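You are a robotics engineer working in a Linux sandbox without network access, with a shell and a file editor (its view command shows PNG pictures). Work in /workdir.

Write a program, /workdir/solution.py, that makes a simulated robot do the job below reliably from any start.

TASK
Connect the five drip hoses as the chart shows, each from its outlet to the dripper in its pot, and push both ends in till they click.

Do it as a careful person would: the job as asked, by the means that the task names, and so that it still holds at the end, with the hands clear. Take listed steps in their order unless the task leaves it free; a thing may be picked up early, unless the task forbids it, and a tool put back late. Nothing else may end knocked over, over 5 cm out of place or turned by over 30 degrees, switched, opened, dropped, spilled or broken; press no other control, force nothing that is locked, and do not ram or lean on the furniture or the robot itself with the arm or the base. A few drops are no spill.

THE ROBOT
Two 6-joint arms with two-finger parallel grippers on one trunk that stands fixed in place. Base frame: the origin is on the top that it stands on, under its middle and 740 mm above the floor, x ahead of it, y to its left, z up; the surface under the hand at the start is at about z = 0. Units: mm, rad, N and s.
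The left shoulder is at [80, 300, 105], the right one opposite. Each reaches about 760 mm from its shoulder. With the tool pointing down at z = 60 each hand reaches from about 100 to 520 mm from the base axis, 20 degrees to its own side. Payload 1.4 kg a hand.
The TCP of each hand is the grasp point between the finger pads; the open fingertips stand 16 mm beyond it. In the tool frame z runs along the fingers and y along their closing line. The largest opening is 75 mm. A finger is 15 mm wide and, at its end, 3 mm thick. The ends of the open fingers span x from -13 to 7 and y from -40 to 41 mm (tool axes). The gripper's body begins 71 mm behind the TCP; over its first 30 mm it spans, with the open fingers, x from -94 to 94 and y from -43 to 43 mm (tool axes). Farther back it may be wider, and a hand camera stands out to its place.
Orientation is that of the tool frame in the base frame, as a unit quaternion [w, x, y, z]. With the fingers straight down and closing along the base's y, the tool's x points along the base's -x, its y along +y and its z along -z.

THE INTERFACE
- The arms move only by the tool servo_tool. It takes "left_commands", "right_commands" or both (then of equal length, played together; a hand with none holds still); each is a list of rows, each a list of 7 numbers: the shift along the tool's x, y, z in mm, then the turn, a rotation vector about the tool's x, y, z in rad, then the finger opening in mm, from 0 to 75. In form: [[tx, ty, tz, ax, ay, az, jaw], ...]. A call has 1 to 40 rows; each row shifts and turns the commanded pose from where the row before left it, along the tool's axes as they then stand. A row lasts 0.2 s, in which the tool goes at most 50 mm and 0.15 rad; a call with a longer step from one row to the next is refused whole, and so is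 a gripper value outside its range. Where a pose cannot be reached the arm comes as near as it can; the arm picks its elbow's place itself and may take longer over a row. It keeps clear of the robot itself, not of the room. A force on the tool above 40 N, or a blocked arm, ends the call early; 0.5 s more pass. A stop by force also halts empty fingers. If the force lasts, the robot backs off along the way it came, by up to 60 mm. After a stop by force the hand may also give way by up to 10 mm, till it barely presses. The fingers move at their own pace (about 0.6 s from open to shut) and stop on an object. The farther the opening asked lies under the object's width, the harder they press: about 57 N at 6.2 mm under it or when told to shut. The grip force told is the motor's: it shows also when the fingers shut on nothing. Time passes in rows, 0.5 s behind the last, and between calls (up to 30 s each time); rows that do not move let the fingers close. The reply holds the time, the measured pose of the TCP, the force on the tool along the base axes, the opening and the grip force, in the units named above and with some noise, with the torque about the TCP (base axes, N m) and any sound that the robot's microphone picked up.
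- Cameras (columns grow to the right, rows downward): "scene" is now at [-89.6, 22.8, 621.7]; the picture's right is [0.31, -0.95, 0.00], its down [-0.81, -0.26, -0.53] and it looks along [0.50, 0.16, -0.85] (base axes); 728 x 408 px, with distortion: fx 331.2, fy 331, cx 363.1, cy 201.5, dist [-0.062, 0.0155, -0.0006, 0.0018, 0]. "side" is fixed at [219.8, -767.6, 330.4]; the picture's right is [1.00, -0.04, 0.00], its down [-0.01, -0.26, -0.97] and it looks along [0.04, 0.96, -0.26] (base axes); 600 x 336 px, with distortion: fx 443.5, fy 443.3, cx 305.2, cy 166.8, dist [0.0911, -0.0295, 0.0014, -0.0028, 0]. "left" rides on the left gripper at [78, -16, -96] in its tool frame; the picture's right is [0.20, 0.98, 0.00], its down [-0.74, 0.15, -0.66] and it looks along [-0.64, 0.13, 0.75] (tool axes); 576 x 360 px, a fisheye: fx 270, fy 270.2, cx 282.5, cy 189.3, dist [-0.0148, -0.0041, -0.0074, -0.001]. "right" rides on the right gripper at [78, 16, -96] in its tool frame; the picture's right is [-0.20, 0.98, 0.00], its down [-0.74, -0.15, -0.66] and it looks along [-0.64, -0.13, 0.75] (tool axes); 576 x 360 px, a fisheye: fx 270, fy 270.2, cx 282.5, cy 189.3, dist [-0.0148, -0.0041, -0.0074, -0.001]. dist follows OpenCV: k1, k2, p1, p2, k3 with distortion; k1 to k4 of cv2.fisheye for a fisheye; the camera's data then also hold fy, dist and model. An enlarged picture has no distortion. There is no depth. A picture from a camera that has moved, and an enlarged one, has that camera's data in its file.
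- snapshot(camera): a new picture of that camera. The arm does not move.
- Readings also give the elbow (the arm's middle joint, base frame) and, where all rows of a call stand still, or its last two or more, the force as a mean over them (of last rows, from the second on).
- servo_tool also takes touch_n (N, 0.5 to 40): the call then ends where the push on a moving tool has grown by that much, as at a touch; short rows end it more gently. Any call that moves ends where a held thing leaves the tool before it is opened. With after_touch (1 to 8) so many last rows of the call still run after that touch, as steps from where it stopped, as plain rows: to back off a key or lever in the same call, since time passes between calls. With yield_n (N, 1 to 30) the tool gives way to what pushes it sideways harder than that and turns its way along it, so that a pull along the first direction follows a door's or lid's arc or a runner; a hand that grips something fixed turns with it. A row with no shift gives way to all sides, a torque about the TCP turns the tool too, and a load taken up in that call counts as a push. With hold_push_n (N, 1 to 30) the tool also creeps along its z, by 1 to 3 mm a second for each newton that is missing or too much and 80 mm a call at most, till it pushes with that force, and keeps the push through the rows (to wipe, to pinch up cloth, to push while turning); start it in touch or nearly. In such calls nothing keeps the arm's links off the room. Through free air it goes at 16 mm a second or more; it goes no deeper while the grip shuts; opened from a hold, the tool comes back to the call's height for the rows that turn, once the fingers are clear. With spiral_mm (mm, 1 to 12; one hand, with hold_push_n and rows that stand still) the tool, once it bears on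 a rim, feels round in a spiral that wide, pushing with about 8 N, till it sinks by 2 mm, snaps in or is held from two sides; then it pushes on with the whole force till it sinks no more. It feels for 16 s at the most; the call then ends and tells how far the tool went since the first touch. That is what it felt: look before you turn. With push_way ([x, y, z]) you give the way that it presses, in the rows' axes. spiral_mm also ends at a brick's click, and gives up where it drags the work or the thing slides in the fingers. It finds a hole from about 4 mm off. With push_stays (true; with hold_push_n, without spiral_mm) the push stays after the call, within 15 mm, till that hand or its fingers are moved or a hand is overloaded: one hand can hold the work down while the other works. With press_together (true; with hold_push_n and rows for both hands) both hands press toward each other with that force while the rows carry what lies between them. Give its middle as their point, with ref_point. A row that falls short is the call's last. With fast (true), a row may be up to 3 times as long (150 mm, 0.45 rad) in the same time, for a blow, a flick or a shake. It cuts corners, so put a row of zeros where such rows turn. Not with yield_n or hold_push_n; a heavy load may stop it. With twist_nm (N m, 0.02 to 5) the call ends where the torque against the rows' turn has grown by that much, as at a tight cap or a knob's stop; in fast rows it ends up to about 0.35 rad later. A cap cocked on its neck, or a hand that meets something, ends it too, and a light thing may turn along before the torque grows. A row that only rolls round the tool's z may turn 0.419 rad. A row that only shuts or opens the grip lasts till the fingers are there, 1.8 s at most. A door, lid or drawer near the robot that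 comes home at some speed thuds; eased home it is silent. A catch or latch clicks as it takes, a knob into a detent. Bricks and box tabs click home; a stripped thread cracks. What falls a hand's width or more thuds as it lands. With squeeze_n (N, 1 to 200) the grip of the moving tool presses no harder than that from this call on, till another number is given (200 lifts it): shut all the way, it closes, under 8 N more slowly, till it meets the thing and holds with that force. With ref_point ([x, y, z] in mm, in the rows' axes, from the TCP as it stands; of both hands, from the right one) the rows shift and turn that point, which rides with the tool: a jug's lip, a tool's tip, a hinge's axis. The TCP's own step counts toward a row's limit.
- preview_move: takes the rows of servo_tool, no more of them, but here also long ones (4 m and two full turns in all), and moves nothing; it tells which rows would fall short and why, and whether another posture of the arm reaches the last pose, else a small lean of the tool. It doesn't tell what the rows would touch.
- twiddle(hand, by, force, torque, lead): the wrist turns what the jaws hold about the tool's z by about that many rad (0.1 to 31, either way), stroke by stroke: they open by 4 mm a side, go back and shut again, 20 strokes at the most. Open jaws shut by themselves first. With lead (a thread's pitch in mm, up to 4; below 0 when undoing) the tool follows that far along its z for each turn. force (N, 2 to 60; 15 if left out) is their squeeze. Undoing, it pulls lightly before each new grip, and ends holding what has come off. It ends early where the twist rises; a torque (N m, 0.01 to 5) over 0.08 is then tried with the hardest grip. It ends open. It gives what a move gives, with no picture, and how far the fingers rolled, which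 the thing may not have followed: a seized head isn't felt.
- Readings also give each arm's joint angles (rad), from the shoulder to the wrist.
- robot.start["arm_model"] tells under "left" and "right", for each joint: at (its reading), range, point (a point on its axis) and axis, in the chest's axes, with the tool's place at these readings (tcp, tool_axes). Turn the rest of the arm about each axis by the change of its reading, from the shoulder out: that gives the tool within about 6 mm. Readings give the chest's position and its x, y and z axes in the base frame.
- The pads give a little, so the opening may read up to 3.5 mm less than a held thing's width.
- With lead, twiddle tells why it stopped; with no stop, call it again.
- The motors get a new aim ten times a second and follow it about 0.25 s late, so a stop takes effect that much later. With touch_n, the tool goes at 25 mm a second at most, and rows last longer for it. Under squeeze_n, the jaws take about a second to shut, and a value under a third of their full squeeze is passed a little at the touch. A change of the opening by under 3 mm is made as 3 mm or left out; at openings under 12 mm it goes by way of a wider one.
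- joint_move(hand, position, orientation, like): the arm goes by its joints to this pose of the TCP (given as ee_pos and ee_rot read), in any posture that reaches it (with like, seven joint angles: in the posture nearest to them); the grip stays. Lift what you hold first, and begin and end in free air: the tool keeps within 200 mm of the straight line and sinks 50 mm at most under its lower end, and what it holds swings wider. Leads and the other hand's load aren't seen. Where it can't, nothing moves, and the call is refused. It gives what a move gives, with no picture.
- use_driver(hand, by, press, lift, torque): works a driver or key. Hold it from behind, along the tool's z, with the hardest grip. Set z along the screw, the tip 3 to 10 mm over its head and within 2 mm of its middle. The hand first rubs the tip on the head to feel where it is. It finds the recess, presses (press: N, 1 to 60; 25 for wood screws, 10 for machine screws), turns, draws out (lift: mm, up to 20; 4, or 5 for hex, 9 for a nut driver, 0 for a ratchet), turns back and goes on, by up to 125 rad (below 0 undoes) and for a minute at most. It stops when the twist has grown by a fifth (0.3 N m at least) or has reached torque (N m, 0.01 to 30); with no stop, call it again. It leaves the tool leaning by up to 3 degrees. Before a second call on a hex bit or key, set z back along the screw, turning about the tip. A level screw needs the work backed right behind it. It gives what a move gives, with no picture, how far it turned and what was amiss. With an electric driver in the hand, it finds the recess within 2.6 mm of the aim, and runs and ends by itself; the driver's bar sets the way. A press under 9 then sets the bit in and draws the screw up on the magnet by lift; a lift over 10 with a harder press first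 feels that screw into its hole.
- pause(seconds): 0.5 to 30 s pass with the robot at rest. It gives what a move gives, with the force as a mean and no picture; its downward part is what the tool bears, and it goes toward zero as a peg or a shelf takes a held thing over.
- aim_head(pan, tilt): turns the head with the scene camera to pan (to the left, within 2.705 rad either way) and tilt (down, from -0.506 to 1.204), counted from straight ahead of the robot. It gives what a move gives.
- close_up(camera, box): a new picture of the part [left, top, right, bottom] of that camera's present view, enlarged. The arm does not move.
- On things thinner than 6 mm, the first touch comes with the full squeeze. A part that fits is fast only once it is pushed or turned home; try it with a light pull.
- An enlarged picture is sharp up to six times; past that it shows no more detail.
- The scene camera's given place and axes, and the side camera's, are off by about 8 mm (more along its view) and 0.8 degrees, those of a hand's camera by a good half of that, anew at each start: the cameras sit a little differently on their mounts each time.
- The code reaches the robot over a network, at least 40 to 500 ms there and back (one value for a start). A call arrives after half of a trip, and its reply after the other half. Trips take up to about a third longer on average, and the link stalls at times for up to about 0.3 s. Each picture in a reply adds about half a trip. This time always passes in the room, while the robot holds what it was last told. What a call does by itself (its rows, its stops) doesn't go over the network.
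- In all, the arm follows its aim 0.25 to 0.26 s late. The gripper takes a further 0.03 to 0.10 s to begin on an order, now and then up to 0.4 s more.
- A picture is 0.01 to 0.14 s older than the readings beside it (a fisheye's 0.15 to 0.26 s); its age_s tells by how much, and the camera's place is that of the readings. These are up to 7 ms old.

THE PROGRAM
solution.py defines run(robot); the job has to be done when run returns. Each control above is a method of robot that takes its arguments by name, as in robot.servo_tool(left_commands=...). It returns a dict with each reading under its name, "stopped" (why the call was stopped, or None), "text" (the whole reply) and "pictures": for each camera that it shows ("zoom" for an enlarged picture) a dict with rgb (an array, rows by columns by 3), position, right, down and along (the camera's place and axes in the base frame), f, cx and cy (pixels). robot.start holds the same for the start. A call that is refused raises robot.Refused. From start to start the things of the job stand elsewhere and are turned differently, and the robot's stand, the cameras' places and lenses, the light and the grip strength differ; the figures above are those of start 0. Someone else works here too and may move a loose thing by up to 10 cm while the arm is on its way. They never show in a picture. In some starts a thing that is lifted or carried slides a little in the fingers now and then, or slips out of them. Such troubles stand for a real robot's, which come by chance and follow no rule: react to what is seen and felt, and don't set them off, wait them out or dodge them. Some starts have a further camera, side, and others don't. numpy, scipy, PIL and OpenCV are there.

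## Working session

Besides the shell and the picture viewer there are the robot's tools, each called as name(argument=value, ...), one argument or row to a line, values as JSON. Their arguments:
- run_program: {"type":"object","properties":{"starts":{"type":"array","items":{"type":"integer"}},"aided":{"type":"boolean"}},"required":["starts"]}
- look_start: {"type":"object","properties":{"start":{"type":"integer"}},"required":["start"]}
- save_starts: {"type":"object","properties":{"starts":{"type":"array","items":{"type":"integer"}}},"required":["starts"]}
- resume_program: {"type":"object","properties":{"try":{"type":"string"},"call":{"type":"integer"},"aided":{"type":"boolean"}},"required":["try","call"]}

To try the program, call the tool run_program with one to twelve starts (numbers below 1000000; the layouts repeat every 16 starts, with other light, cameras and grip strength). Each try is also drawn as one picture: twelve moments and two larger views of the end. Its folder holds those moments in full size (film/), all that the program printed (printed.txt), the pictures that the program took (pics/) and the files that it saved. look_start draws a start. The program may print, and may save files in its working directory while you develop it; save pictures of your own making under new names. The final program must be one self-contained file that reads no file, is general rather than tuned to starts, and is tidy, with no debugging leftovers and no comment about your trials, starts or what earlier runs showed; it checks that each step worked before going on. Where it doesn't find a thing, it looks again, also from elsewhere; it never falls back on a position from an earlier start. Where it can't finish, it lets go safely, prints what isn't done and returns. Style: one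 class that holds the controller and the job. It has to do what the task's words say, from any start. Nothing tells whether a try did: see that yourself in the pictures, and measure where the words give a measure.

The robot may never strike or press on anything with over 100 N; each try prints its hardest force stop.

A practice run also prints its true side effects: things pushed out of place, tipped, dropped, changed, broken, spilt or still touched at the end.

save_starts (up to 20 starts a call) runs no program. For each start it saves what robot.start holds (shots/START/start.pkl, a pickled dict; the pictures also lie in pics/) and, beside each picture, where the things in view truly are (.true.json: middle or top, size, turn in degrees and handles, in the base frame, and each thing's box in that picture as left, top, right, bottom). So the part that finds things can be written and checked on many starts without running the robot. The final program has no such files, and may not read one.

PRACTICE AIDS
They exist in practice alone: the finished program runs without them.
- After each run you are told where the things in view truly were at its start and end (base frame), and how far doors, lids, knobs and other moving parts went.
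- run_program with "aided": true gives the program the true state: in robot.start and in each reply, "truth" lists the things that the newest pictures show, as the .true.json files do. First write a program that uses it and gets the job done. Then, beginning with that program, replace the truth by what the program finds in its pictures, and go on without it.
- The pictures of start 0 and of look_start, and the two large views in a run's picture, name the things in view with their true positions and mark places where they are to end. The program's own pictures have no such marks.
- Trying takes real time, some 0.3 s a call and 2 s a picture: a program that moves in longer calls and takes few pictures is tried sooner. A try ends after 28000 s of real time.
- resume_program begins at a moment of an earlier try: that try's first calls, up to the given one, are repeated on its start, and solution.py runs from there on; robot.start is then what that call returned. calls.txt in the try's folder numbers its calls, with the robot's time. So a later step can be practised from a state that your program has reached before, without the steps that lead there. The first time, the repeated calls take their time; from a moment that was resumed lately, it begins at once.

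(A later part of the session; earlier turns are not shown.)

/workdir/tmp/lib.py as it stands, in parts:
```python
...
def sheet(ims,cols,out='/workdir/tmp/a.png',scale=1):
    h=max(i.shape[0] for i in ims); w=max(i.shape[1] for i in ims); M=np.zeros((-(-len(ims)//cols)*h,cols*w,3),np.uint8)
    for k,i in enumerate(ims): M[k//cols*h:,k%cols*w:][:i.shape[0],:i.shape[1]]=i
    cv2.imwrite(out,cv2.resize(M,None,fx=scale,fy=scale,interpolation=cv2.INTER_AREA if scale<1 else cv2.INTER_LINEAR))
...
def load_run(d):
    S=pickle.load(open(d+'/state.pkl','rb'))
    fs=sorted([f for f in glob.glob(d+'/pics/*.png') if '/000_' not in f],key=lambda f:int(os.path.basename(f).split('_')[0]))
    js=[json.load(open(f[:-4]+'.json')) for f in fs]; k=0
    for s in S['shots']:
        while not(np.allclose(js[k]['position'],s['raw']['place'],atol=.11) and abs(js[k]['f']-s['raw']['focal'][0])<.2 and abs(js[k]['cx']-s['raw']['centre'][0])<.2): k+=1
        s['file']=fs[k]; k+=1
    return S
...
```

```bash
cd /workdir && sed -n 331,630p src/6_job.py
```

```text
            raise RuntimeError(f"it slipped out of the {arm.name} hand")

    def lay_down(self, arm, place, axes, approach=np.zeros(3)):
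        """Lays what the hand holds on the table, coming from `approach` off the place."""
        self.travel(arm, self.solve(arm, place + approach + 35 * UP, axes, GRASP), pace=0.7)
        arm.way_out = [60 * UP]
        self.glide(arm, place + 12 * UP, axes, GRASP, pace=0.6)
        self.lower(arm, GRASP, BODY_RADIUS - 1)
        arm.held = None
        self.grip(arm, JAW)

    def move(self, step):
        """Lays a connector or piece elsewhere, the last stretch so that what trails lies straight."""
        arm, azimuth, is_piece = step.arm, step.azimuth + step.flip, step.thing.width == HOSE_WIDTH
        step.hose.setbacks += 0.3
        step.hose.draws += is_piece or step.thing.hemmed
        self.take_up(step, step.angle, step.flip)
        step.hose.laid.append(step.place)
        approach = level(step.azimuth) * (40 if is_piece else -50)
        if self.leeway(arm, step.place + approach, azimuth, step.angle) < 2:
            approach = np.zeros(3)
        self.lay_down(arm, step.place, picking(azimuth, step.angle), approach)

    def free(self, step):
        """Draws a hose out from under the manifold while the other hand lifts that by an outlet."""
        arm, outlet, heading = step.lift
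        self.come_to(arm, outlet, heading)
        hold = outlet.place - 6 * UP
        self.glide(arm, hold + 16 * UP, plugging(heading, STEEP), GRASP, pace=0.6, rest=1)
        arm.way_out = [40 * UP, 80 * UP - 80 * level(heading)]
        self.trim(arm, GRASP, hold, 1.2)
        self.lower(arm, GRASP, hold[2])
        self.note(arm, 'hold', hold)  #D
        if self.grip(arm, 0) < SOCKET_RADIUS:
            raise RuntimeError(f"{outlet.name} was missed")
        resting, (place, axes) = self.joints(arm), self.pose(arm)
        try:
            for force in np.arange(6, 27, 2):
                self.press(arm, self.solve(arm, place + 18 * UP, axes), GRASP, [force * UP])
                self.note(arm, 'lifting %d' % force, place + axes @ GRASP)  #D
                if self.pose(arm)[0][2] > place[2] + 14:
                    break
            if self.pose(arm)[0][2] < place[2] + 10 or self.opening(arm) < SOCKET_RADIUS:
                raise RuntimeError("the manifold could not be lifted")
            self.tag = 'lift'; self.look(self.head, hold + (120, 250, 0) * CUBE)  #D
            arm.stay = arm_shape(arm, self.joints(arm), JAW)
            self.move(step)
            self.note(arm, 'drawn', place + axes @ GRASP); self.tag = 'lift'; self.look(self.head, hold + (120, 250, 0) * CUBE)  #D
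        finally:
            self.press(arm, resting, GRASP, np.outer(np.linspace(force, 0, 8), UP))
            self.note(arm, 'set down', place + axes @ GRASP)  #D

    # ------------------------------------------------------------------ plugging in

    def sight_pin(self, arm, view):
        """Finds the held pin anew in a close-up, and tells whether it showed.

        Distances along the view come from sizes and are less sure, so they are averaged.
        """
        self.check_grip(arm)
        held, (place, axes) = arm.held, self.pose(arm)
        tip, pin = place + axes @ held.tip, axes @ held.pin
        for slid in (0, 7, -6):
            across, along, way, score = fit_pin(view, tip + slid * pin, pin)
            self.say('pin', slid, across @ axes, along @ axes, '%.2f' % score)  #D
            if score > (0.42 if slid else 0.33):
                anew = slid or not held.seen or length(across) > 0.8
                held.tip = held.tip + (slid * pin + across + along * (1 if anew else 0.3)) @ axes
                held.pin, held.seen = way @ axes, True
                return True
        return False

    def sight_socket(self, view, socket, first):
        """Corrects the socket's place by this close-up, and tells whether it showed."""
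        if first:
            place, score = find_socket(view, socket.place, socket.height)
        else:
            across, along, score = fit_socket(view, socket.place, socket.height)
            place = socket.place + across + 0.6 * along
        self.say('socket', place - socket.place, '%.2f' % score)  #D
        if score > 0.3:
            socket.place = place
        return score > 0.3

    def sight(self, arm, socket, first=False):
        """Finds the held pin and the socket under it anew, and tells whether the socket showed."""
        place, axes = self.pose(arm)
        view = self.look(arm, np.vstack([place + axes @ (arm.held.tip - 4 * arm.held.pin) + 14 * CUBE,
                                         socket.place - 7 * UP + (20 if first else 14) * CUBE]))
        self.sight_pin(arm, view)
        return self.sight_socket(view, socket, first)

    def bring(self, arm, socket, heading):
        """Brings the held pin upright over the socket, and finds them both there."""
        held, axes, ahead = arm.held, plugging(heading, LEAN), level(heading)
        held.pin, held.seen = np.array([np.sin(LEAN), 0, np.cos(LEAN)]), False
        held.tip = GRASP + PIN_TIP * held.pin
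        place, now = self.pose(arm)
        self.tag = 'hand'  #D
        if not self.sight_pin(arm, self.look(arm, place + now @ held.tip + 17 * CUBE)):
            raise RuntimeError("its pin is not to be seen in the fingers")
        self.tag = 'set'  #D
        self.travel(arm, self.solve(arm, socket.place + 65 * UP - 35 * ahead, axes, held.tip))
        self.check_grip(arm)
        arm.way_out = [25 * UP, 140 * UP - 30 * ahead, 140 * UP - 110 * ahead]     # clear of the plants
        for height, aside in ((40, 0), (28, 14), (28, -14)):
            place = socket.place + height * UP + aside * np.cross(UP, ahead)
            self.glide(arm, place, axes, held.tip, pace=0.6, rest=1)
            if self.sight(arm, socket, first=True):
                return
        raise RuntimeError(f"{socket.name} is not to be seen")

    def set_in(self, arm, socket, heading):
        """Sets the held pin into the mouth of the socket, where it stands by itself."""
        held = arm.held
        for beyond in (-0.5, -0.5, -2.0, 1.0, -0.5, -3.5, 2.5, -0.5):
            self.glide(arm, socket.place + 10 * UP, plugging(heading, LEAN), held.tip, pace=0.4, rest=1)
            for _ in range(3):
                self.sight(arm, socket)
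                aim = socket.place + beyond * level(heading)
                miss = length(self.landing(arm, self.joints(arm), held.tip, aim[2])[0] - aim)
                self.trim(arm, held.tip, aim)
                if miss < 2.0:
                    break
            self.lower(arm, held.tip, socket.place[2] - 3)
            self.note(arm, 'lowered', socket.place, held.tip)  #D
            depth = self.work_in(arm, socket)
            if 1.2 < depth < 2.5:
                depth = self.work_in(arm, socket)
            if depth > 1.9:
                socket.taken = True
                return
        raise RuntimeError(f"its pin did not go into {socket.name}")

    def work_in(self, arm, socket):
        """Circles on the socket, first lightly and then pressing; gives how deep the pin has sunk."""
        light = [size * level(i * np.pi / 4) - 3 * UP for i, size in enumerate(np.linspace(0.8, 1.8, 14))]
        firm = [1.5 * level(i * np.pi / 3) - 9 * UP for i in range(6)]
        self.press(arm, self.joints(arm), arm.held.tip, [*light, -6 * UP, *firm, -10 * UP, -10 * UP])
        self.relax(arm)
        place, axes = self.pose(arm)
        self.note(arm, 'worked', socket.place, arm.held.tip)  #D
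        return (socket.place - place - axes @ arm.held.tip)[2]

    def come_to(self, arm, socket, heading):
        """Brings the open hand before a connector that stands in its socket."""
        place = socket.place + (PIN_TIP + 28) * UP - 45 * level(heading)
        self.travel(arm, self.solve(arm, place, plugging(heading, STEEP), GRASP), jaw=JAW + 6, rest=1)
        self.tag = 'again'  #D
        if not self.sight_socket(self.look(arm, socket.place - 5 * UP + 20 * CUBE), socket, True):
            raise RuntimeError(f"{socket.name} is not to be seen")

    def push_home(self, arm, socket, heading):
        """Grips the standing connector more from above, and pushes till it clicks.

        It leans a little as the hose pulls it and only goes home straight, so each push
        holds it at another lean.
        """
        ahead, clicks = level(heading), self.clicks
        self.glide(arm, socket.place + PIN_TIP * UP, plugging(heading, STEEP), GRASP, pace=0.6)
        self.note(arm, 'pivoted', socket.place + PIN_TIP * UP); self.tag = 'pivot'; self.look(arm, socket.place + 24 * CUBE); self.say('tilt', self.true(arm, False))  #D
        if self.grip(arm, 0) < 9:
            socket.taken = False
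            raise RuntimeError(f"it did not stay in {socket.name}")
        place, axes = self.pose(arm)
        mouth = place + axes @ GRASP - PIN_TIP * UP
        at = (mouth - place) @ axes
        for force, back, aside in PUSHES:
            leaning = turn((aside * ahead - back * np.cross(UP, ahead)) * DEG) @ axes
            q = self.solve(arm, mouth, leaning, at)
            if joint_room(arm, q) > 0.03:
                self.press(arm, q, at, [-push * UP for push in (force, force, force, min(force, 18))])
            self.note(arm, 'push %d %g %g %s' % (force, back, aside, self.true(arm, force > 30)), mouth, at)  #D
            if self.clicks > clicks:
                return
            if self.opening(arm) < 9:
                socket.taken = False
                break
        raise RuntimeError(f"it did not click into {socket.name}")

    def plug(self, step):
        """Takes an end and sets it into its socket, unless it stands there, and clicks it in."""
        arm, socket, heading, clicks = step.arm, step.socket, step.heading, self.clicks
        if step.thing:
            self.take_up(step, LEAN)
        socket.failed.append((arm.name, heading))
        if step.thing:
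            self.bring(arm, socket, heading)
            self.set_in(arm, socket, heading)
            arm.held = None
            self.grip(arm, JAW + 2)
        else:
            self.come_to(arm, socket, heading)
        arm.way_out = [28 * UP - 45 * level(heading), 70 * UP - 110 * level(heading)]
        if self.clicks == clicks:
            self.push_home(arm, socket, heading)
        socket.plugged = True
        for hose in self.hoses:
            hose.laid, hose.misses = [], hose.misses if hose is step.hose else []

    def lay_back(self, arm):
        self.back_off(arm)
        self.lay_down(arm, arm.held.place, arm.held.axes)

    def withdraw(self, arm):
        """Leaves the work: lays back what the hand holds, opens, backs away and parks."""
        self.relax(arm)
        if arm.held and self.opening(arm) > arm.held.least:
            any(self.attempt("Laying back", self.lay_back, arm) for _ in range(2))
        arm.held = None
        self.grip(arm, JAW + 2)
        self.back_off(arm)
        self.park(arm)

    def clear_away(self):
        """Withdraws both arms, one that stays at the manifold last; tells whether they are parked."""
        for arm in 3 * sorted(self.arms, key=lambda arm: arm.stay is not None):
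            if not arm.parked:
                self.attempt("Backing away", self.withdraw, arm)
        return all(arm.parked for arm in self.arms)

    # ------------------------------------------------------------------ the job

    def turns(self):
        """Groups of hoses in the order in which to look for a step, each with how daring it may be.

        A hose that is begun gets finished, and the topmost come next: else they loop round each other.
        """
        left = [hose for hose in self.hoses if unplugged(hose)]
        begun = [hose for hose in left if hose.setbacks < 2 and any(socket.taken for socket in hose.sockets)]
        waiting = [hose for hose in left if all(hose is not other for other in begun)]
        topmost = begun + [hose for hose in waiting if all(hose.rank <= other.rank + 1 for other in waiting)]
        return [(begun, 0), (topmost, 0), (topmost, 1), *((left, i) for i in range(len(LEAST_LEEWAY)))]

    def next_step(self):
        """Looks at the table and chooses what to do; None if nothing more can be done."""
        self.tag = 'table'  #D
        self.scan()
        looked_closely = False
        for hoses, daring in self.turns():
            step = self.next_freeing(hoses, daring) or self.next_plug(hoses, daring)
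            if step and step.act == self.plug and step.socket.pot:
                self.find_pots([step.socket.pot])
                step = self.next_plug(hoses, daring)
            step = step or self.next_move(hoses, daring)
            if not (step or looked_closely) and any(len(hose.ends) < len(unplugged(hose)) for hose in hoses):
                self.tag = 'fly'  #D
                self.scan(closely=True)
                looked_closely = True
                step = self.next_plug(hoses, daring) or self.next_move(hoses, daring)
            step = step or self.next_draw(hoses, daring)
            if step:
                return step
        return None

    def attempt(self, what, act, *arguments):
        """Does something that may fail, and tells whether it worked."""
        try:
            act(*arguments)
            return True
        except (RuntimeError, self.robot.Refused) as trouble:
            print(f"{what}: {trouble}.")
            self.say('FAIL', what, trouble)  #D
            return False

    def connect_all(self):
        for _ in range(40):
            self.dump()  #D
            if all(socket.plugged for socket in self.sockets()):
                self.tag = 'check'  #D
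                self.check_sockets(self.sockets())
                if all(socket.plugged for socket in self.sockets()):
                    return
            step = self.next_step()
            if not step:
                return
            self.say('==', step.hose.colour, step.arm.name, *(('PLUG', step.socket.name, step.thing and step.thing.middle, round(step.heading / DEG)) if hasattr(step, 'socket') else ('MOVE', step.thing.middle, step.thing.width, step.place, round(step.azimuth / DEG))))  #D
            if not self.attempt(f"The {step.hose.colour} hose", step.act, step):
                step.hose.setbacks += 1
            if not self.clear_away():
                return

    def run(self):
        if self.attempt("Looking round", self.survey):
            self.attempt("Connecting", self.connect_all)
        self.clear_away()
        self.tag = 'end'; self.look(self.head, self.manifold.place + (60, 0, 70) + (130, 300, 70) * CUBE)  #D
        if not self.hoses:
            print("Not done: no hose is connected.")
        for hose in self.hoses:
            for socket in unplugged(hose):
                print(f"Not done: the {hose.colour} hose is not clicked into {socket.name}.")


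def run(robot):
    DripHoseJob(robot).run()
```

```bash
cd /workdir && cat runs/058_start287/log.txt | cut -c1-220 | grep -v '^\[[0-9]*\] \(pin\|socket\) ' | head -330 | tail -290 | grep -n '' | sed -n 1,10p >/dev/null; grep -n '==\|FAIL\|!!' runs/058_start287/log.txt | cut -c1-220
```

```text
10:[62 104] == green left PLUG outlet 1 [344.3 338.3   6. ] -10
24:[91 152] !! servo_tool None snap
32:[99 164] == green right MOVE [ 292.  -107.5    6. ] 12.0 [200.  -50.5   6. ] -140
42:[122 198] == green left PLUG the blue pot [201.  -52.1   6. ] -10
56:[151 244] !! servo_tool None snap
64:[160 256] == white right PLUG the purple pot [ 137.2 -190.6    6. ] 10
78:[186 302] !! servo_tool None snap
86:[194 313] == white right MOVE [301.7  -0.5   6. ] 5.0 [ 190.  -125.5    6. ] 76
96:[219 350] == white left MOVE [195.8 -78.    6. ] 12.0 [ 155.  -155.5    6. ] 166
106:[242 386] == white right PLUG outlet 3 [ 154.7 -150.8    6. ] 10
122:[274 433] !! servo_tool None snap
130:[282 446] == grey left PLUG outlet 5 [293.  323.8   6. ] -10
144:[310 492] !! servo_tool None snap
152:[318 505] == grey right MOVE [ 254.2 -106.8    6. ] 12.0 [ 155.  -155.5    6. ] -161
162:[342 536] == grey right PLUG the orange pot [ 154.  -158.2    6. ] 10
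176:[369 579] !! servo_tool None snap
184:[377 590] == brown right MOVE [ 370.  -163.2    6. ] 12.0 [200.  -80.5   6. ] -141
194:[399 624] == brown left MOVE [393.3 285.3   6. ] 12.0 [335.  294.5   6. ] 70
204:[421 657] == brown right MOVE [249.3 -48.3   6. ] 5.0 [145.   84.5   6. ] -69
215:[448 697] == black right PLUG outlet 2 [177.3 -96.5   6. ] 10
219:[458 713] !! short right hand out of reach, approached as far as the arm can: row 4 (row 4: joint 4 at its end (1 is at the shoulder); short by 4.0 mm and 0.0 rad)
257:[538 825] FAIL The black hose it did not stay in outlet 2
264:[546 835] == brown left PLUG outlet 4 [332.7 302.9   6. ] -10
279:[575 884] !! servo_tool None snap
287:[584 897] == brown left PLUG the yellow pot [154.6 -39.2   6. ] -10
301:[611 939] !! servo_tool None snap
309:[619 951] == black left MOVE [339.3 229.9   6. ] 12.0 [320.  279.5   6. ] 56
325:[665 1034] == black left MOVE [260.6 124.8   6. ] 5.0 [205.  219.5   6. ] -60
335:[688 1067] == black left MOVE [317.7 287.2   6. ] 12.0 [260.  294.5   6. ] -55
345:[711 1100] == black left MOVE [258.4 297.5   6. ] 12.0 [245.  249.5   6. ] 42
361:[757 1183] == black left PLUG outlet 2 [241.3 252.5   6. ] -10
372:[782 1218] !! servo_tool stopped in row 1 (left hand): the arm was blocked; the commanded pose is now the measured one None
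373:[782 1220] FAIL The black hose the left arm stopped: stopped in row 1 (left hand): the arm was blocked; the commanded pose is now the measured one
386:[819 1300] == black left PLUG outlet 2 [222.3 280.2   6. ] -30
387:[820 1300] !! short left hand out of reach, approached as far as the arm can: row 27 (row 27: the arm would meet the robot's body; short by 9.0 mm and 0.105 rad)
388:[822 1319] FAIL The black hose the left arm stopped: out of reach
401:[852 1378] == black left PLUG outlet 2 [222.2 281.    6. ] -30
402:[853 1378] !! short left hand out of reach, approached as far as the arm can: row 30 (row 30: the arm would meet the robot's body; short by 23.0 mm and 0.035 rad)
403:[855 1399] FAIL The black hose the left arm stopped: out of reach
416:[885 1459] == black left MOVE [222.  280.5   6. ] 12.0 [245.  339.5   6. ] 126
432:[931 1552] == black left PLUG outlet 2 [237.  338.5   6. ] -30
451:[969 1608] !! servo_tool None snap
```

```bash
cd /workdir && ls runs/058_start287 runs/058_start287/film; cat tmp/show.py; cat dev/dbg.py
```

```text
runs/058_start287:
calls.txt
film
film.png
log.txt
pics
printed.txt
solution.py
state.pkl

runs/058_start287/film:
00_0s.png
01_46s.png
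02_104s.png
03_152s.png
04_248s.png
05_394s.png
06_605s.png
07_789s.png
08_982s.png
09_1146s.png
10_1420s.png
11_1680s.png
exec(open('/workdir/tmp/lib.py').read())
# usage: show.py run cols width tag1,tag2 [slice]
r=sorted(glob.glob('/workdir/runs/'+sys.argv[1]+'*'))[-1]; S=load_run(r); tags=sys.argv[4].split(','); W=int(sys.argv[3]); ims=[]
L=[s for s in S['shots'] if (s['zoom'] or s['tag']=='pick') and any(s['tag'].startswith(t) for t in tags)]
if len(sys.argv)>5: L=eval('L['+sys.argv[5]+']')
for s in L:
    im=cv2.imread(s['file']); k=W/im.shape[1]; im=cv2.resize(im,None,fx=k,fy=k,interpolation=cv2.INTER_AREA)
    if s['cam']!='scene': im=im[::-1,::-1].copy()
    cv2.putText(im,'%d %s'%(s['n'],s['tag']),(3,14),0,.45,(0,255,255),1); ims.append(im)
sheet(ims,int(sys.argv[2]))


# ---------------- development only ----------------
import pickle,time,traceback
np.set_printoptions(precision=1,suppress=True,linewidth=170)
class Dbg(DripHoseJob):
    def __init__(s,robot):
        s.log=open('log.txt','w'); s.shots=[]; s.strays=[]; s.T={}; s.ncall=0
        class P:
            start=robot.start; Refused=robot.Refused
            def __getattr__(_,n):
                def f(**k):
                    r=getattr(robot,n)(**k); s.ncall+=1
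                    if r.get('stopped') or r.get('heard'): s.say('!!',n,r.get('stopped'),r.get('heard'))
                    for l in r['text'].split('\n'):
                        if n=='servo_tool' and 'row ' in l and not r.get('stopped'): s.say('!! short',l[:300])
                    if 'truth' in r and r.get('pictures'): s.truth=r['truth']
                    return r
                return f
        if 'left' not in robot.start.get('pictures',{}) or 'arm_model' not in robot.start:
            d=pickle.load(open('/workdir/shots/0/start.pkl','rb')); robot.start['arm_model']=d['arm_model']; robot.start['pictures']=d['pictures']
            if 'left_ee_pos' not in robot.start: r=robot.pause(seconds=.5); robot.start.update({k:v for k,v in r.items() if k!='pictures'})
            robot.start['chest position']=robot.start.get('chest position',d['chest position'])
        super().__init__(P())
    def restore(s,run,plugged=()):
        S=pickle.load(open(f'/workdir/runs/{run}/state.pkl','rb'))
        for a,b in zip(s.arms,S['arms']): vars(a).update({k:b[k] for k in ('shift','bias','sag','mount','eye','gaze')})
        s.head.mount=S['head']; s.manifold=S['manifold']; s.pots=S['pots']; s.hoses=S['hoses']; s.white=S['white']; s.chart_x=S['chart_x']
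        for h in s.hoses:
            h.misses=[]; h.snag=None; h.is_clear=False; h.laid=[]; h.draws=0; h.setbacks=0; h.rank=0; h.pieces=[]
            for k in h.sockets: k.plugged=k.taken=k.name in plugged; k.failed=[]
        s.outlets=[h.sockets[0] for h in s.hoses]
        for a in s.arms:
            if abs(s.joints(a)-PARKED).max()<.05: a.command=PARKED; a.parked=True
        s.aim_head()
        for a in s.arms: s.take(a)
    def note(s,arm,tag,goal,at=None):
        p,R=s.pose(arm); at=GRASP if at is None else at
        s.say(tag,'off',p+R@at-goal,'w',s.reply[arm.name+'_grip_width'],'F',s.reply[arm.name+'_wrist_force'])
    def say(s,*a):
        print('[%d %.0f]'%(s.ncall,s.reply['t']),*a,file=s.log,flush=True)
        s.nfail=getattr(s,'nfail',0)+(a[0]=='FAIL'); s.nstep=getattr(s,'nstep',0)+(a[0]=='==')
        if a[0]=='==' and (s.nfail>=getattr(s,'maxfail',7) or s.nstep>26): raise KeyError('dev abort')
    def take(s,camera,box=None):
        v,q=super().take(camera,box); c=s.corrected(camera,v,q)
        s.shots.append(dict(n=s.ncall,cam=camera.name,zoom=box is not None,raw={k:x for k,x in vars(v).items() if k!='rgb'},q=q,place=c.place,axes=c.axes,tool=None if q is None else s.pose(camera,q),truth=getattr(s,'truth',None),tag=getattr(s,'tag','')))
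        return v,q
    def adjust(s,*a):
        pickle.dump((a[0],[(c.name,vars(v),q) for c,v,q in a[1]],[(f[0].name,vars(f[1]),*f[2:]) for f in a[2]]),open('adjust.pkl','wb')) if getattr(s,'keep',0) else 0
        t=time.process_time(); super().adjust(*a); s.say('adjust %.1fs'%(time.process_time()-t),'head',s.head.mount[:3],s.head.mount[3:]/DEG,'manifold',s.manifold.place)
        for m in s.arms: s.say(m.name,m.shift,m.bias/DEG,m.sag*1000,m.mount[:3],m.mount[3:]/DEG)
    def dump(s):
        pickle.dump(dict(strays=s.strays,shots=s.shots,arms=[{k:v for k,v in vars(a).items() if k!='view'} for a in s.arms],head=s.head.mount,manifold=s.manifold,pots=s.pots,hoses=s.hoses,white=s.white,chart_x=s.chart_x),open('state.pkl','wb'))
    def conns(s,colour=None): return [t for t in s.truth if t['name'].endswith('connector') and (colour is None or t['name'].startswith(colour))]
    def true(s,arm,go=True):
        if not go or not hasattr(s,'truth'): return ''
        s.take(arm); p,R=s.pose(arm); g=p+R@GRASP
        return [(t['tilt'],t['centre']) for t in s.conns() if length(np.array(t['centre'])-g)<30]
```

```bash
cd /workdir && sed -n 204,470p runs/058_start287/log.txt | cut -c1-200
```

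```text
[421 657] == brown right MOVE [249.3 -48.3   6. ] 5.0 [145.   84.5   6. ] -69
[423 664] seen [46.3 28.5  0. ] 10.0 1.00 clutter 0.0
[425 668] seen [-0.4  0.5  0. ] 0.0 0.98 clutter 8.0
[433 675] down off [-2.  -1.1 -4.6] w 14.9 F [-1.1, -2.5, 3.0]
[434 677] shut 8.1 off [-2.9 -0.3 -4.7] w 3.4 F [-2.8, -3.4, 2.2]
[446 697] digits [-0.1 -0.   0. ]
[448 697] green 0 []
[448 697] black 0 [(177, -96, -83, 1.01, 0), (343, 220, 27, 0.67, 0)]
[448 697] white 0 []
[448 697] brown 0 [(159, -36, -84, 1.08, 0), (331, 302, 68, 0.94, 0)]
[448 697] grey 0 []
[448 697] == black right PLUG outlet 2 [177.3 -96.5   6. ] 10
[450 705] seen [-1.3  2.9  0. ] 0.0 0.66 clutter 0.0
[456 711] down off [-0.1  0.9  2.3] w 24.5 F [0.5, 0.2, 5.7]
[457 713] shut 56.1 off [-1.7 -0.9  2.3] w 10.8 F [-0.2, 0.3, 6.3]
[458 713] !! short right hand out of reach, approached as far as the arm can: row 4 (row 4: joint 4 at its end (1 is at the shoulder); short by 4.0 mm and 0.0 rad)
[459 714] pin 0 [5.4 0.4 2.9] [ 0.2  0.1 -0.4] 0.72
[462 720] pin 0 [ 0.1 -0.2  0. ] [0. 0. 0.] 0.60
[462 720] socket [ 2.5 -1.3 -4.7] 0.65
[464 722] pin 0 [-0.1  0.1 -0. ] [-0.2 -0.1  0.5] 0.53
[464 722] socket [-0.8 -0.5  0.2] 0.63
[472 730] lowered off [-1.3  0.9  5.5] w 10.8 F [-1.2, -1.1, 1.0]
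[474 737] worked off [-7.6  0.   0.4] w 10.8 F [-1.2, -3.7, -2.4]
[476 738] pin 0 [0. 0. 0.] [ 0.2  0.  -0.4] 0.52
[476 738] socket [-0.3  0.5  0.9] 0.65
[478 741] lowered off [-0.9  0.3  5.2] w 10.8 F [-0.8, -1.8, 0.2]
[480 748] worked off [-8.4  1.6 -0.1] w 10.8 F [0.0, -2.0, -1.4]
[482 749] pin 0 [-0. -0. -0.] [-0.  -0.   0.1] 0.52
[482 749] socket [ 0.   0.4 -0.2] 0.64
[490 756] lowered off [-1.7  1.2  5.4] w 10.8 F [0.4, -2.3, -1.2]
[492 763] worked off [-7.7 -1.3 -0. ] w 10.8 F [-2.4, -4.1, -1.2]
[494 764] pin 0 [-0.  0. -0.] [0. 0. 0.] 0.53
[494 764] socket [-0.8  0.7 -0.2] 0.66
[498 768] lowered off [1.5 0.1 6.2] w 10.8 F [-2.0, -2.2, 0.8]
[500 775] worked off [-4.7 -0.1  0.5] w 10.8 F [-0.1, 2.3, -1.2]
[502 776] pin 0 [0. 0. 0.] [0. 0. 0.] 0.52
[502 776] socket [-0.3  0.2  0.3] 0.65
[509 783] lowered off [ 0.4 -0.3  4.5] w 10.8 F [-2.2, -4.2, -0.5]
[511 790] worked off [-4.7 -0.3 -0.3] w 10.8 F [-1.4, -0.4, -2.6]
[513 791] pin 0 [-0.  -0.1 -0. ] [-0.2 -0.1  0.4] 0.52
[513 791] socket [ 0.4 -0.2 -0.2] 0.65
[517 794] pin 0 [0.  0.1 0. ] [ 0.2  0.  -0.4] 0.53
[517 794] socket [-0.3 -0.   0.1] 0.63
[519 796] lowered off [-2.9 -0.4  4.8] w 10.8 F [-0.7, -0.8, 0.5]
[521 803] worked off [-8.7  0.3  0.2] w 10.8 F [0.1, -1.9, -1.5]
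[523 804] pin 0 [-0. -0. -0.] [-0.2 -0.   0.3] 0.52
[523 804] socket [-0.  -0.2 -0.1] 0.64
[526 806] pin 0 [-0. -0. -0.] [0. 0. 0.] 0.52
[526 806] socket [0.6 1.  1.5] 0.65
[532 812] lowered off [ 3.4 -0.7  1.8] w 10.8 F [-1.7, -2.8, 0.0]
[534 819] worked off [ 0.2 -2.5 -4.3] w 10.8 F [-0.4, -1.3, -3.0]
[536 823] pivoted off [-0.1 -0.1 10. ] w 26.0 F [-5.4, -6.7, -3.0]
[537 823] tilt 
[538 825] FAIL The black hose it did not stay in outlet 2
[544 835] digits [-0.1 -0.   0. ]
[546 835] green 0 []
[546 835] black 0 [(339, 230, 25, 0.71, 0)]
[546 835] white 0 []
[546 835] brown 0 [(157, -36, -77, 1.08, 0), (332, 302, 64, 0.92, 0)]
[546 835] grey 0 []
[546 835] == brown left PLUG outlet 4 [332.7 302.9   6. ] -10
[548 844] seen [-0.8  1.5  0. ] 0.8 1.08 clutter 0.0
[554 850] down off [-1.2  0.6 -2. ] w 23.9 F [-3.2, 0.3, 6.0]
[555 852] shut 56.1 off [ 1.4 -0.7 -1.9] w 11.2 F [-0.6, 0.7, 2.6]
[557 853] pin 0 [-0.7  0.2 -0.4] [ 0.4 -0.1 -0.9] 0.61
[560 861] pin 0 [0.1 0.  0. ] [ 0.3 -0.1 -0.7] 0.57
[560 861] socket [ 2.7  1.2 -4.1] 0.64
[562 863] pin 0 [-0.1 -0.1 -0. ] [-0.2  0.1  0.4] 0.52
[562 863] socket [-0.2  0.2 -0.1] 0.59
[566 867] lowered off [-1.6 -0.8 -1.3] w 10.8 F [-0.1, 0.4, 2.4]
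[568 874] worked off [-1.5 -0.3 -3.1] w 10.8 F [-0.6, 1.5, -0.3]
[570 878] pivoted off [-2.   1.6  0.1] w 26.0 F [-3.8, 3.4, -0.8]
[571 878] tilt 
[573 882] push 16 1 0  off [-3.4  0.4 -3.9] w 10.8 F [1.0, -1.4, 15.2]
[574 884] push 28 2 0  off [-4.7  0.6 -6.4] w 10.8 F [-0.2, 0.6, 17.9]
[575 884] !! servo_tool None snap
[575 886] push 30 4.5 0  off [ -5.5  -0.  -10.5] w 10.8 F [-2.1, 2.5, 13.9]
[581 897] digits [-0.1 -0.   0. ]
[583 897] green 0 []
[583 897] black 0 [(338, 229, 25, 0.69, 0)]
[583 897] white 0 []
[583 897] brown 0 [(154, -39, -172, 1.03, 0)]
[583 897] grey 0 []
[584 897] == brown left PLUG the yellow pot [154.6 -39.2   6. ] -10
[586 904] seen [-2.3 -1.3  0. ] -0.1 1.07 clutter 0.0
[592 910] down off [-0.6  0.3  1.5] w 23.9 F [-2.2, 3.6, 3.1]
[593 912] shut 56.3 off [ 0.4 -0.5  1.3] w 11.2 F [0.5, 0.9, 3.9]
[595 913] pin 0 [0.9 0.3 0.4] [ 1.2 -0.4 -2.4] 0.68
[598 919] pin 0 [0. 0. 0.] [0. 0. 0.] 0.76
[598 919] socket [ 2.8  2.8 -2.4] 0.60
[600 921] pin 0 [ 0.1 -0.   0. ] [-0.4  0.1  0.9] 0.57
[600 921] socket [ 0.4 -0.1 -0.2] 0.63
[603 924] lowered off [-0.7 -0.5 -1.4] w 10.8 F [-3.5, 1.2, 1.0]
[605 931] worked off [-1.8 -1.6 -4.4] w 10.8 F [-1.3, 1.1, -0.6]
[607 935] pivoted off [-1.7 -0.7  0.1] w 26.0 F [-6.4, 1.2, -2.9]
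[608 935] tilt 
[610 939] push 16 1 0  off [-2.7  0.3 -3.7] w 10.8 F [1.5, 0.1, 15.9]
[611 939] !! servo_tool None snap
[611 942] push 28 2 0  off [-3.5  1.2 -9.1] w 10.8 F [-0.7, 0.8, 15.1]
[617 951] digits [-0.1 -0.   0. ]
[619 951] green 0 []
[619 951] black 0 [(339, 229, 25, 0.7, 0)]
[619 951] white 0 []
[619 951] brown 0 []
[619 951] grey 0 []
[619 951] == black left MOVE [339.3 229.9   6. ] 12.0 [320.  279.5   6. ] 56
[621 957] seen [-0.4  1.6  0. ] -1.4 1.02 clutter 0.0
[627 963] down off [-1.8  0.4 -5.6] w 23.9 F [-0.6, -0.2, 4.1]
[628 965] shut 56.3 off [-0.9 -0.8 -5.9] w 10.8 F [-1.1, 0.2, 2.7]
[640 982] digits [-0.1 -0.   0. ]
[642 982] green 0 []
[642 982] black 0 [(315, 279, 52, 0.81, 0)]
[642 982] white 0 []
[642 982] brown 0 []
[642 982] grey 0 []
[643 982] digits [-0.1 -0.   0. ]
[665 1034] green 0 []
[665 1034] black 0 [(312, 280, 55, 1.03, 0), (456, 52, 120, 0.81, 0)]
[665 1034] white 0 []
[665 1034] brown 0 []
[665 1034] grey 0 []
[665 1034] == black left MOVE [260.6 124.8   6. ] 5.0 [205.  219.5   6. ] -60
[667 1043] seen [-1.6 -0.9  0. ] -5.0 1.00 clutter 0.0
[673 1048] down off [-1.6  1.9 -4.5] w 15.5 F [-1.0, 1.0, 4.8]
[674 1050] shut 10.8 off [-0.4  2.2 -4.6] w 3.1 F [-1.2, 0.3, 3.6]
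[686 1067] digits [0.9 0.3 0. ]
[688 1067] green 0 []
[688 1067] black 0 [(317, 287, -9, 0.91, 0)]
[688 1067] white 0 []
[688 1067] brown 0 []
[688 1067] grey 0 []
[688 1067] == black left MOVE [317.7 287.2   6. ] 12.0 [260.  294.5   6. ] -55
[690 1073] seen [-0.3  2.4  0. ] 0.9 1.01 clutter 0.0
[696 1079] down off [-3.2 -0.1 -5.2] w 24.2 F [-0.5, 0.7, 4.9]
[697 1081] shut 56.1 off [-3.2  0.1 -5.3] w 11.2 F [-1.1, -1.0, 4.1]
[709 1100] digits [0.3 0.1 0. ]
[711 1100] green 0 []
[711 1100] black 0 [(258, 297, 3, 0.94, 0)]
[711 1100] white 0 []
[711 1100] brown 0 []
[711 1100] grey 0 []
[711 1100] == black left MOVE [258.4 297.5   6. ] 12.0 [245.  249.5   6. ] 42
[713 1106] seen [-1.6  1.7  0. ] 0.8 1.04 clutter 0.0
[719 1112] down off [-3.4  0.  -4.3] w 23.9 F [-1.8, -1.0, 5.9]
[720 1114] shut 56.1 off [-3.4 -0.6 -4.2] w 10.8 F [-1.4, -0.1, 4.8]
[732 1132] digits [-0.1 -0.   0. ]
[734 1132] green 0 []
[734 1132] black 0 [(241, 252, 42, 0.84, 0)]
[734 1132] white 0 []
[734 1132] brown 0 []
[734 1132] grey 0 []
[735 1132] digits [-0.1 -0.   0. ]
[757 1183] green 0 []
[757 1183] black 0 [(241, 252, 42, 0.99, 0), (451, 49, 89, 0.82, 0)]
[757 1183] white 0 []
[757 1183] brown 0 []
[757 1183] grey 0 []
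[757 1183] == black left PLUG outlet 2 [241.3 252.5   6. ] -10
[759 1193] seen [-0.8  0.2  0. ] -1.2 0.84 clutter 0.0
[765 1200] down off [0.4 1.  0.1] w 23.6 F [-4.5, -1.3, 7.5]
[766 1201] shut 56.1 off [ 1.7 -0.3 -0.1] w 11.2 F [-1.2, -0.1, 5.1]
[768 1203] pin 0 [-0.9  0.2 -0.4] [-0.2  0.   0.3] 0.71
[771 1210] pin 0 [ 0.   0.1 -0. ] [ 0.3 -0.1 -0.7] 0.65
[771 1210] socket [ 1.   0.8 -1.8] 0.62
[773 1212] pin 0 [-0.1  0.1 -0.1] [-0.3  0.1  0.6] 0.63
[773 1212] socket [-0.4  0.4 -1. ] 0.63
[780 1217] pin 0 [ 0.1 -0.   0.1] [-0.5  0.2  0.9] 0.62
[780 1217] socket [-1.   1.4  0.3] 0.42
[782 1218] !! servo_tool stopped in row 1 (left hand): the arm was blocked; the commanded pose is now the measured one None
[782 1220] FAIL The black hose the left arm stopped: stopped in row 1 (left hand): the arm was blocked; the commanded pose is now the measured one
[794 1248] digits [-0.2  0.3  0. ]
[796 1248] green 0 []
[796 1248] black 0 [(223, 280, 45, 0.87, 0)]
[796 1248] white 0 []
[796 1248] brown 0 []
[796 1248] grey 0 []
[797 1248] digits [-0.2  0.3  0. ]
[819 1300] green 0 []
[819 1300] black 0 [(222, 280, 44, 0.97, 0), (451, 47, 91, 0.82, 0)]
[819 1300] white 0 []
[819 1300] brown 0 []
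[819 1300] grey 0 []
[819 1300] == black left PLUG outlet 2 [222.3 280.2   6. ] -30
[820 1300] !! short left hand out of reach, approached as far as the arm can: row 27 (row 27: the arm would meet the robot's body; short by 9.0 mm and 0.105 rad)
[822 1319] FAIL The black hose the left arm stopped: out of reach
[827 1324] digits [-0.2  0.3  0. ]
[829 1324] green 0 []
[829 1324] black 0 [(223, 280, 45, 0.87, 0)]
[829 1324] white 0 []
[829 1324] brown 0 []
[829 1324] grey 0 []
[830 1324] digits [-0.2  0.3  0. ]
[852 1378] green 0 []
[852 1378] black 0 [(222, 281, 44, 0.96, 0), (457, 51, 119, 0.8, 0)]
[852 1378] white 0 []
[852 1378] brown 0 []
[852 1378] grey 0 []
[852 1378] == black left PLUG outlet 2 [222.2 281.    6. ] -30
[853 1378] !! short left hand out of reach, approached as far as the arm can: row 30 (row 30: the arm would meet the robot's body; short by 23.0 mm and 0.035 rad)
[855 1399] FAIL The black hose the left arm stopped: out of reach
[860 1404] digits [-0.2  0.3  0. ]
[862 1404] green 0 []
[862 1404] black 0 [(224, 280, 42, 0.86, 0)]
[862 1404] white 0 []
[862 1404] brown 0 []
[862 1404] grey 0 []
[863 1404] digits [-0.2  0.3  0. ]
[885 1459] green 0 []
[885 1459] black 0 [(222, 280, 44, 0.97, 0), (457, 51, 119, 0.8, 0)]
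[885 1459] white 0 []
[885 1459] brown 0 []
[885 1459] grey 0 []
[885 1459] == black left MOVE [222.  280.5   6. ] 12.0 [245.  339.5   6. ] 126
[887 1466] seen [0.6 0.3 0. ] 1.5 1.05 clutter 0.0
[893 1473] down off [-3.8 -0.6 -3.1] w 23.9 F [-0.6, 1.3, 9.3]
[894 1475] shut 56.2 off [-0.7 -2.9 -3.4] w 11.2 F [-0.4, 0.4, 7.6]
[906 1496] digits [-0.1 -0.   0. ]
[908 1496] green 0 []
[908 1496] black 0 [(238, 337, 126, 1.04, 0)]
[908 1496] white 0 []
[908 1496] brown 0 []
[908 1496] grey 0 []
[909 1496] digits [-0.1 -0.   0. ]
[931 1552] green 0 []
[931 1552] black 0 [(237, 338, 126, 1.09, 0), (458, 50, 119, 0.82, 0)]
[931 1552] white 0 []
[931 1552] brown 0 []
[931 1552] grey 0 []
[931 1552] == black left PLUG outlet 2 [237.  338.5   6. ] -30
[933 1560] seen [-1.3  1.1  0. ] -0.9 1.05 clutter 0.0
[939 1566] down off [-1.2  0.7  0.4] w 23.9 F [-0.4, -1.1, 5.6]
[940 1568] shut 56.6 off [1.2 2.2 0.1] w 11.2 F [1.0, -1.0, 5.4]
[942 1570] pin 0 [-1.3  0.2 -0.7] [-0.1  0.   0.3] 0.64
[945 1575] pin 0 [0.1 0.1 0. ] [ 0.3 -0.1 -0.6] 0.68
[945 1575] socket [ 0.6 -2.   1.3] 0.56
[947 1577] pin 0 [0. 0. 0.] [ 0.7 -0.2 -1.3] 0.64
[947 1577] socket [-0.5 -0.  -1.8] 0.56
[954 1582] pin 0 [ 0.  0. -0.] [ 0.2 -0.1 -0.4] 0.68
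[954 1582] socket [-0.  -0.5  1.4] 0.62
[958 1586] lowered off [-0.1 -0.6 -1.5] w 10.8 F [-2.4, 2.2, 2.4]
[960 1593] worked off [-0.5 -0.8 -3.4] w 10.8 F [-1.4, 1.4, -0.9]
[962 1597] pivoted off [-0.9 -0.3 -0.2] w 26.0 F [-5.5, 1.2, -1.2]
[963 1597] tilt 
[965 1601] push 16 1 0  off [-2.3  1.7 -4.7] w 11.2 F [1.9, -1.6, 14.8]
[966 1604] push 28 2 0  off [-3.4  1.  -7.4] w 11.2 F [2.0, -0.3, 15.7]
[967 1606] push 30 4.5 0  off [-3.1  0.9 -7.8] w 11.2 F [1.6, 0.8, 16.5]
[968 1608] push 30 7 0  off [-2.2  0.8 -8. ] w 10.8 F [1.2, 0.2, 15.7]
[969 1608] !! servo_tool None snap
[969 1611] push 32 3 0  off [ -1.7   2.1 -10.5] w 10.8 F [0.0, -0.4, 12.6]
[975 1620] digits [ 0.  -0.4  0. ]
[977 1620] green 0 []
[977 1620] black 0 []
[977 1620] white 0 []
[977 1620] brown 0 []
[977 1620] grey 0 []
[978 1620] digits [ 0.  -0.4  0. ]
[1000 1676] green 0 []
[1000 1676] black 0 []
[1000 1676] white 0 []
[1000 1676] brown 0 []
[1000 1676] grey 0 []
```

```bash
cd /workdir && cat tmp/tops.py; python3 tmp/show.py 058_start287 2 760 table '-12:'
```

```text
exec(open('/workdir/tmp/lib.py').read())
# usage: tops.py run cols mm_per_px n1,n2,...   top views of the table scans that end at about these calls
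r=sorted(glob.glob('/workdir/runs/'+sys.argv[1]+'*'))[-1]; S=load_run(r)
L=[s for s in S['shots'] if s['tag']=='table' and s['zoom'] and s['cam']=='scene']
grid=grid_round(np.array([290,0,6.]),(230,420),float(sys.argv[3])); ims=[]
def wide(s): return s['raw']['focal'][0]<560
pairs=[(a,b) for a,b in zip(L,L[1:]) if b['n']==a['n']+1 and abs(a['raw']['focal'][0]-b['raw']['focal'][0])<40 and a['raw']['centre'][0]<b['raw']['centre'][0]-150]
for n in map(int,sys.argv[4].split(',')):
    a,b=min(pairs,key=lambda p:abs(p[1]['n']-n))
    i=[sample(sv(s).rgb,project(sv(s),grid)) for s in (a,b)]
    im=bgr(np.where((grid[...,1:2]<0),i[0],i[1])[::-1,::-1]); cv2.putText(im,str(b['n']),(3,20),0,.7,(0,255,255),2); ims.append(im)
sheet(ims,int(sys.argv[2]))
```

```bash
cd /workdir && python3 tmp/tops.py 058_start287 2 1.1 3,377,399,421,448,546
```

```text
(no output)
```

View /workdir/tmp/a.png

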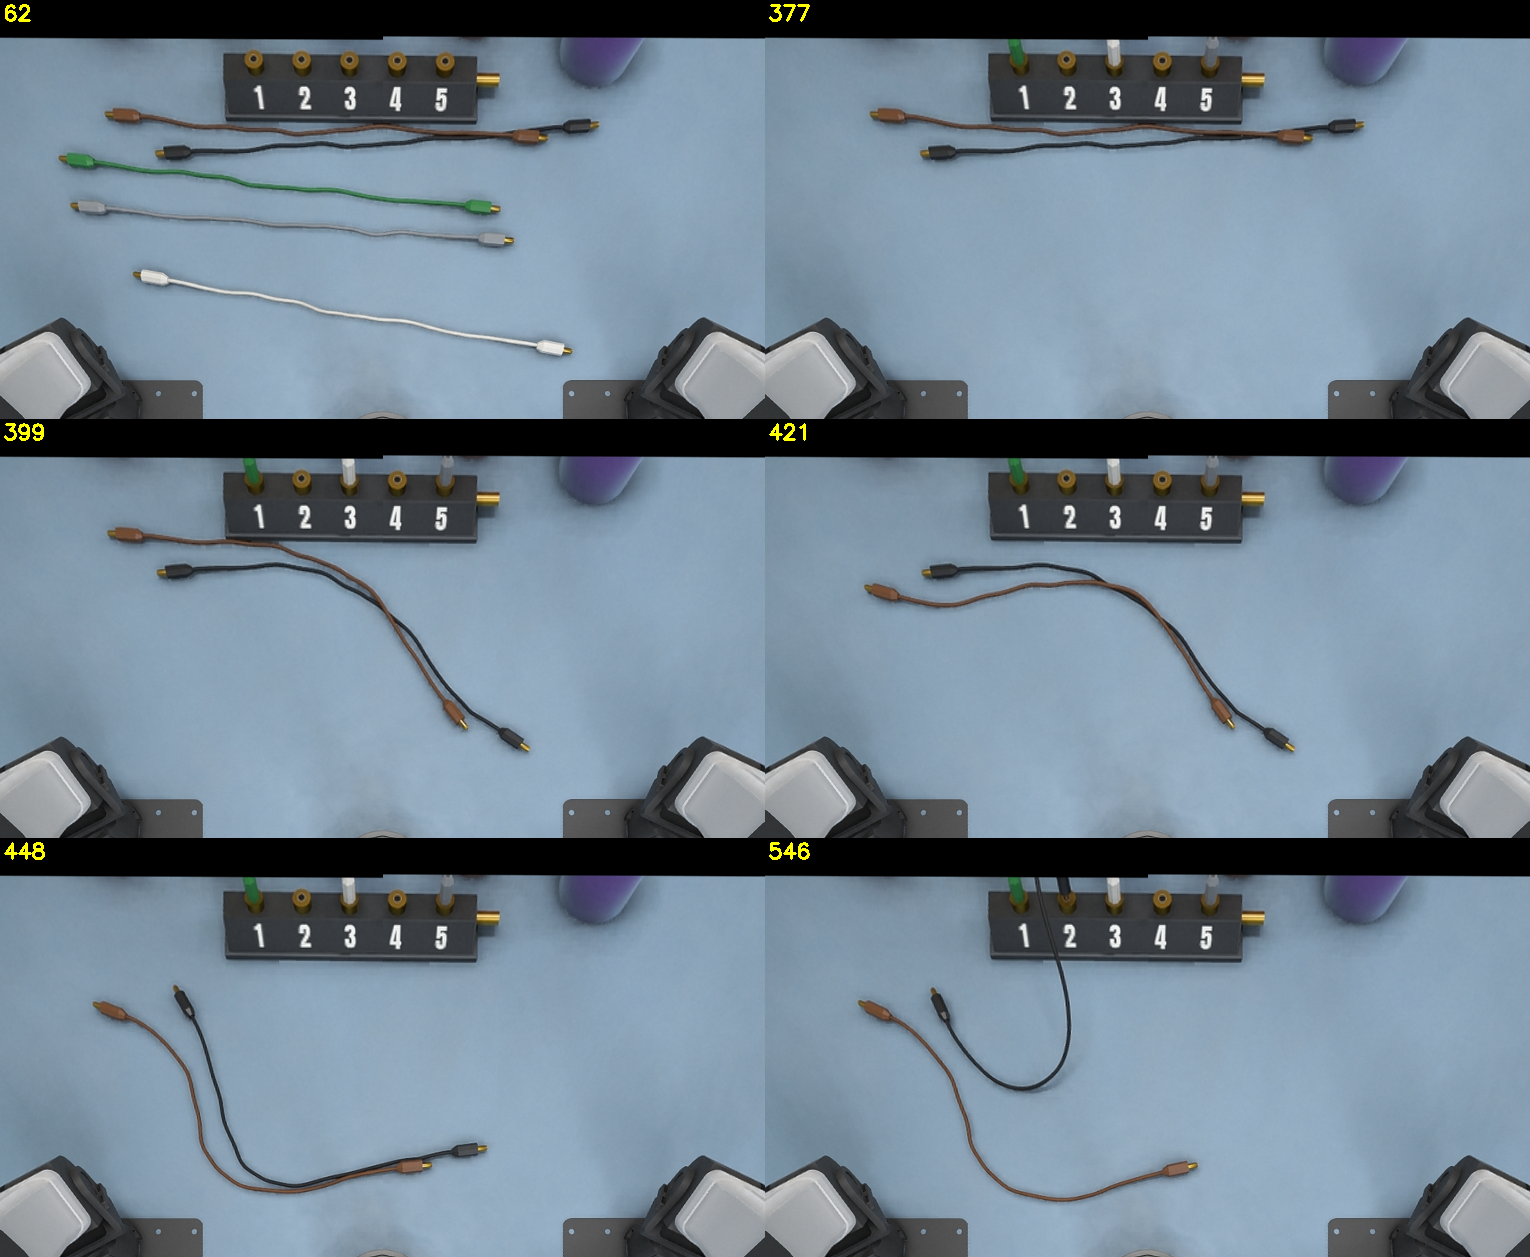

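```bash
cd /workdir && python3 - <<'E'
exec(open('/workdir/tmp/lib.py').read())
S=load_run('/workdir/runs/058_start287')
L=[s for s in S['shots'] if 448<s['n']<545 and s['cam']!='scene']
ims=[]
for s in L:
    im=cv2.imread(s['file']); k=380/im.shape[1]; im=cv2.resize(im,None,fx=k,fy=k,interpolation=cv2.INTER_AREA)[::-1,::-1].copy()
    cv2.putText(im,'%d %s'%(s['n'],s['tag']),(3,14),0,.45,(0,255,255),1); ims.append(im)
sheet(ims,4)
E
```

```text
(no output)
```

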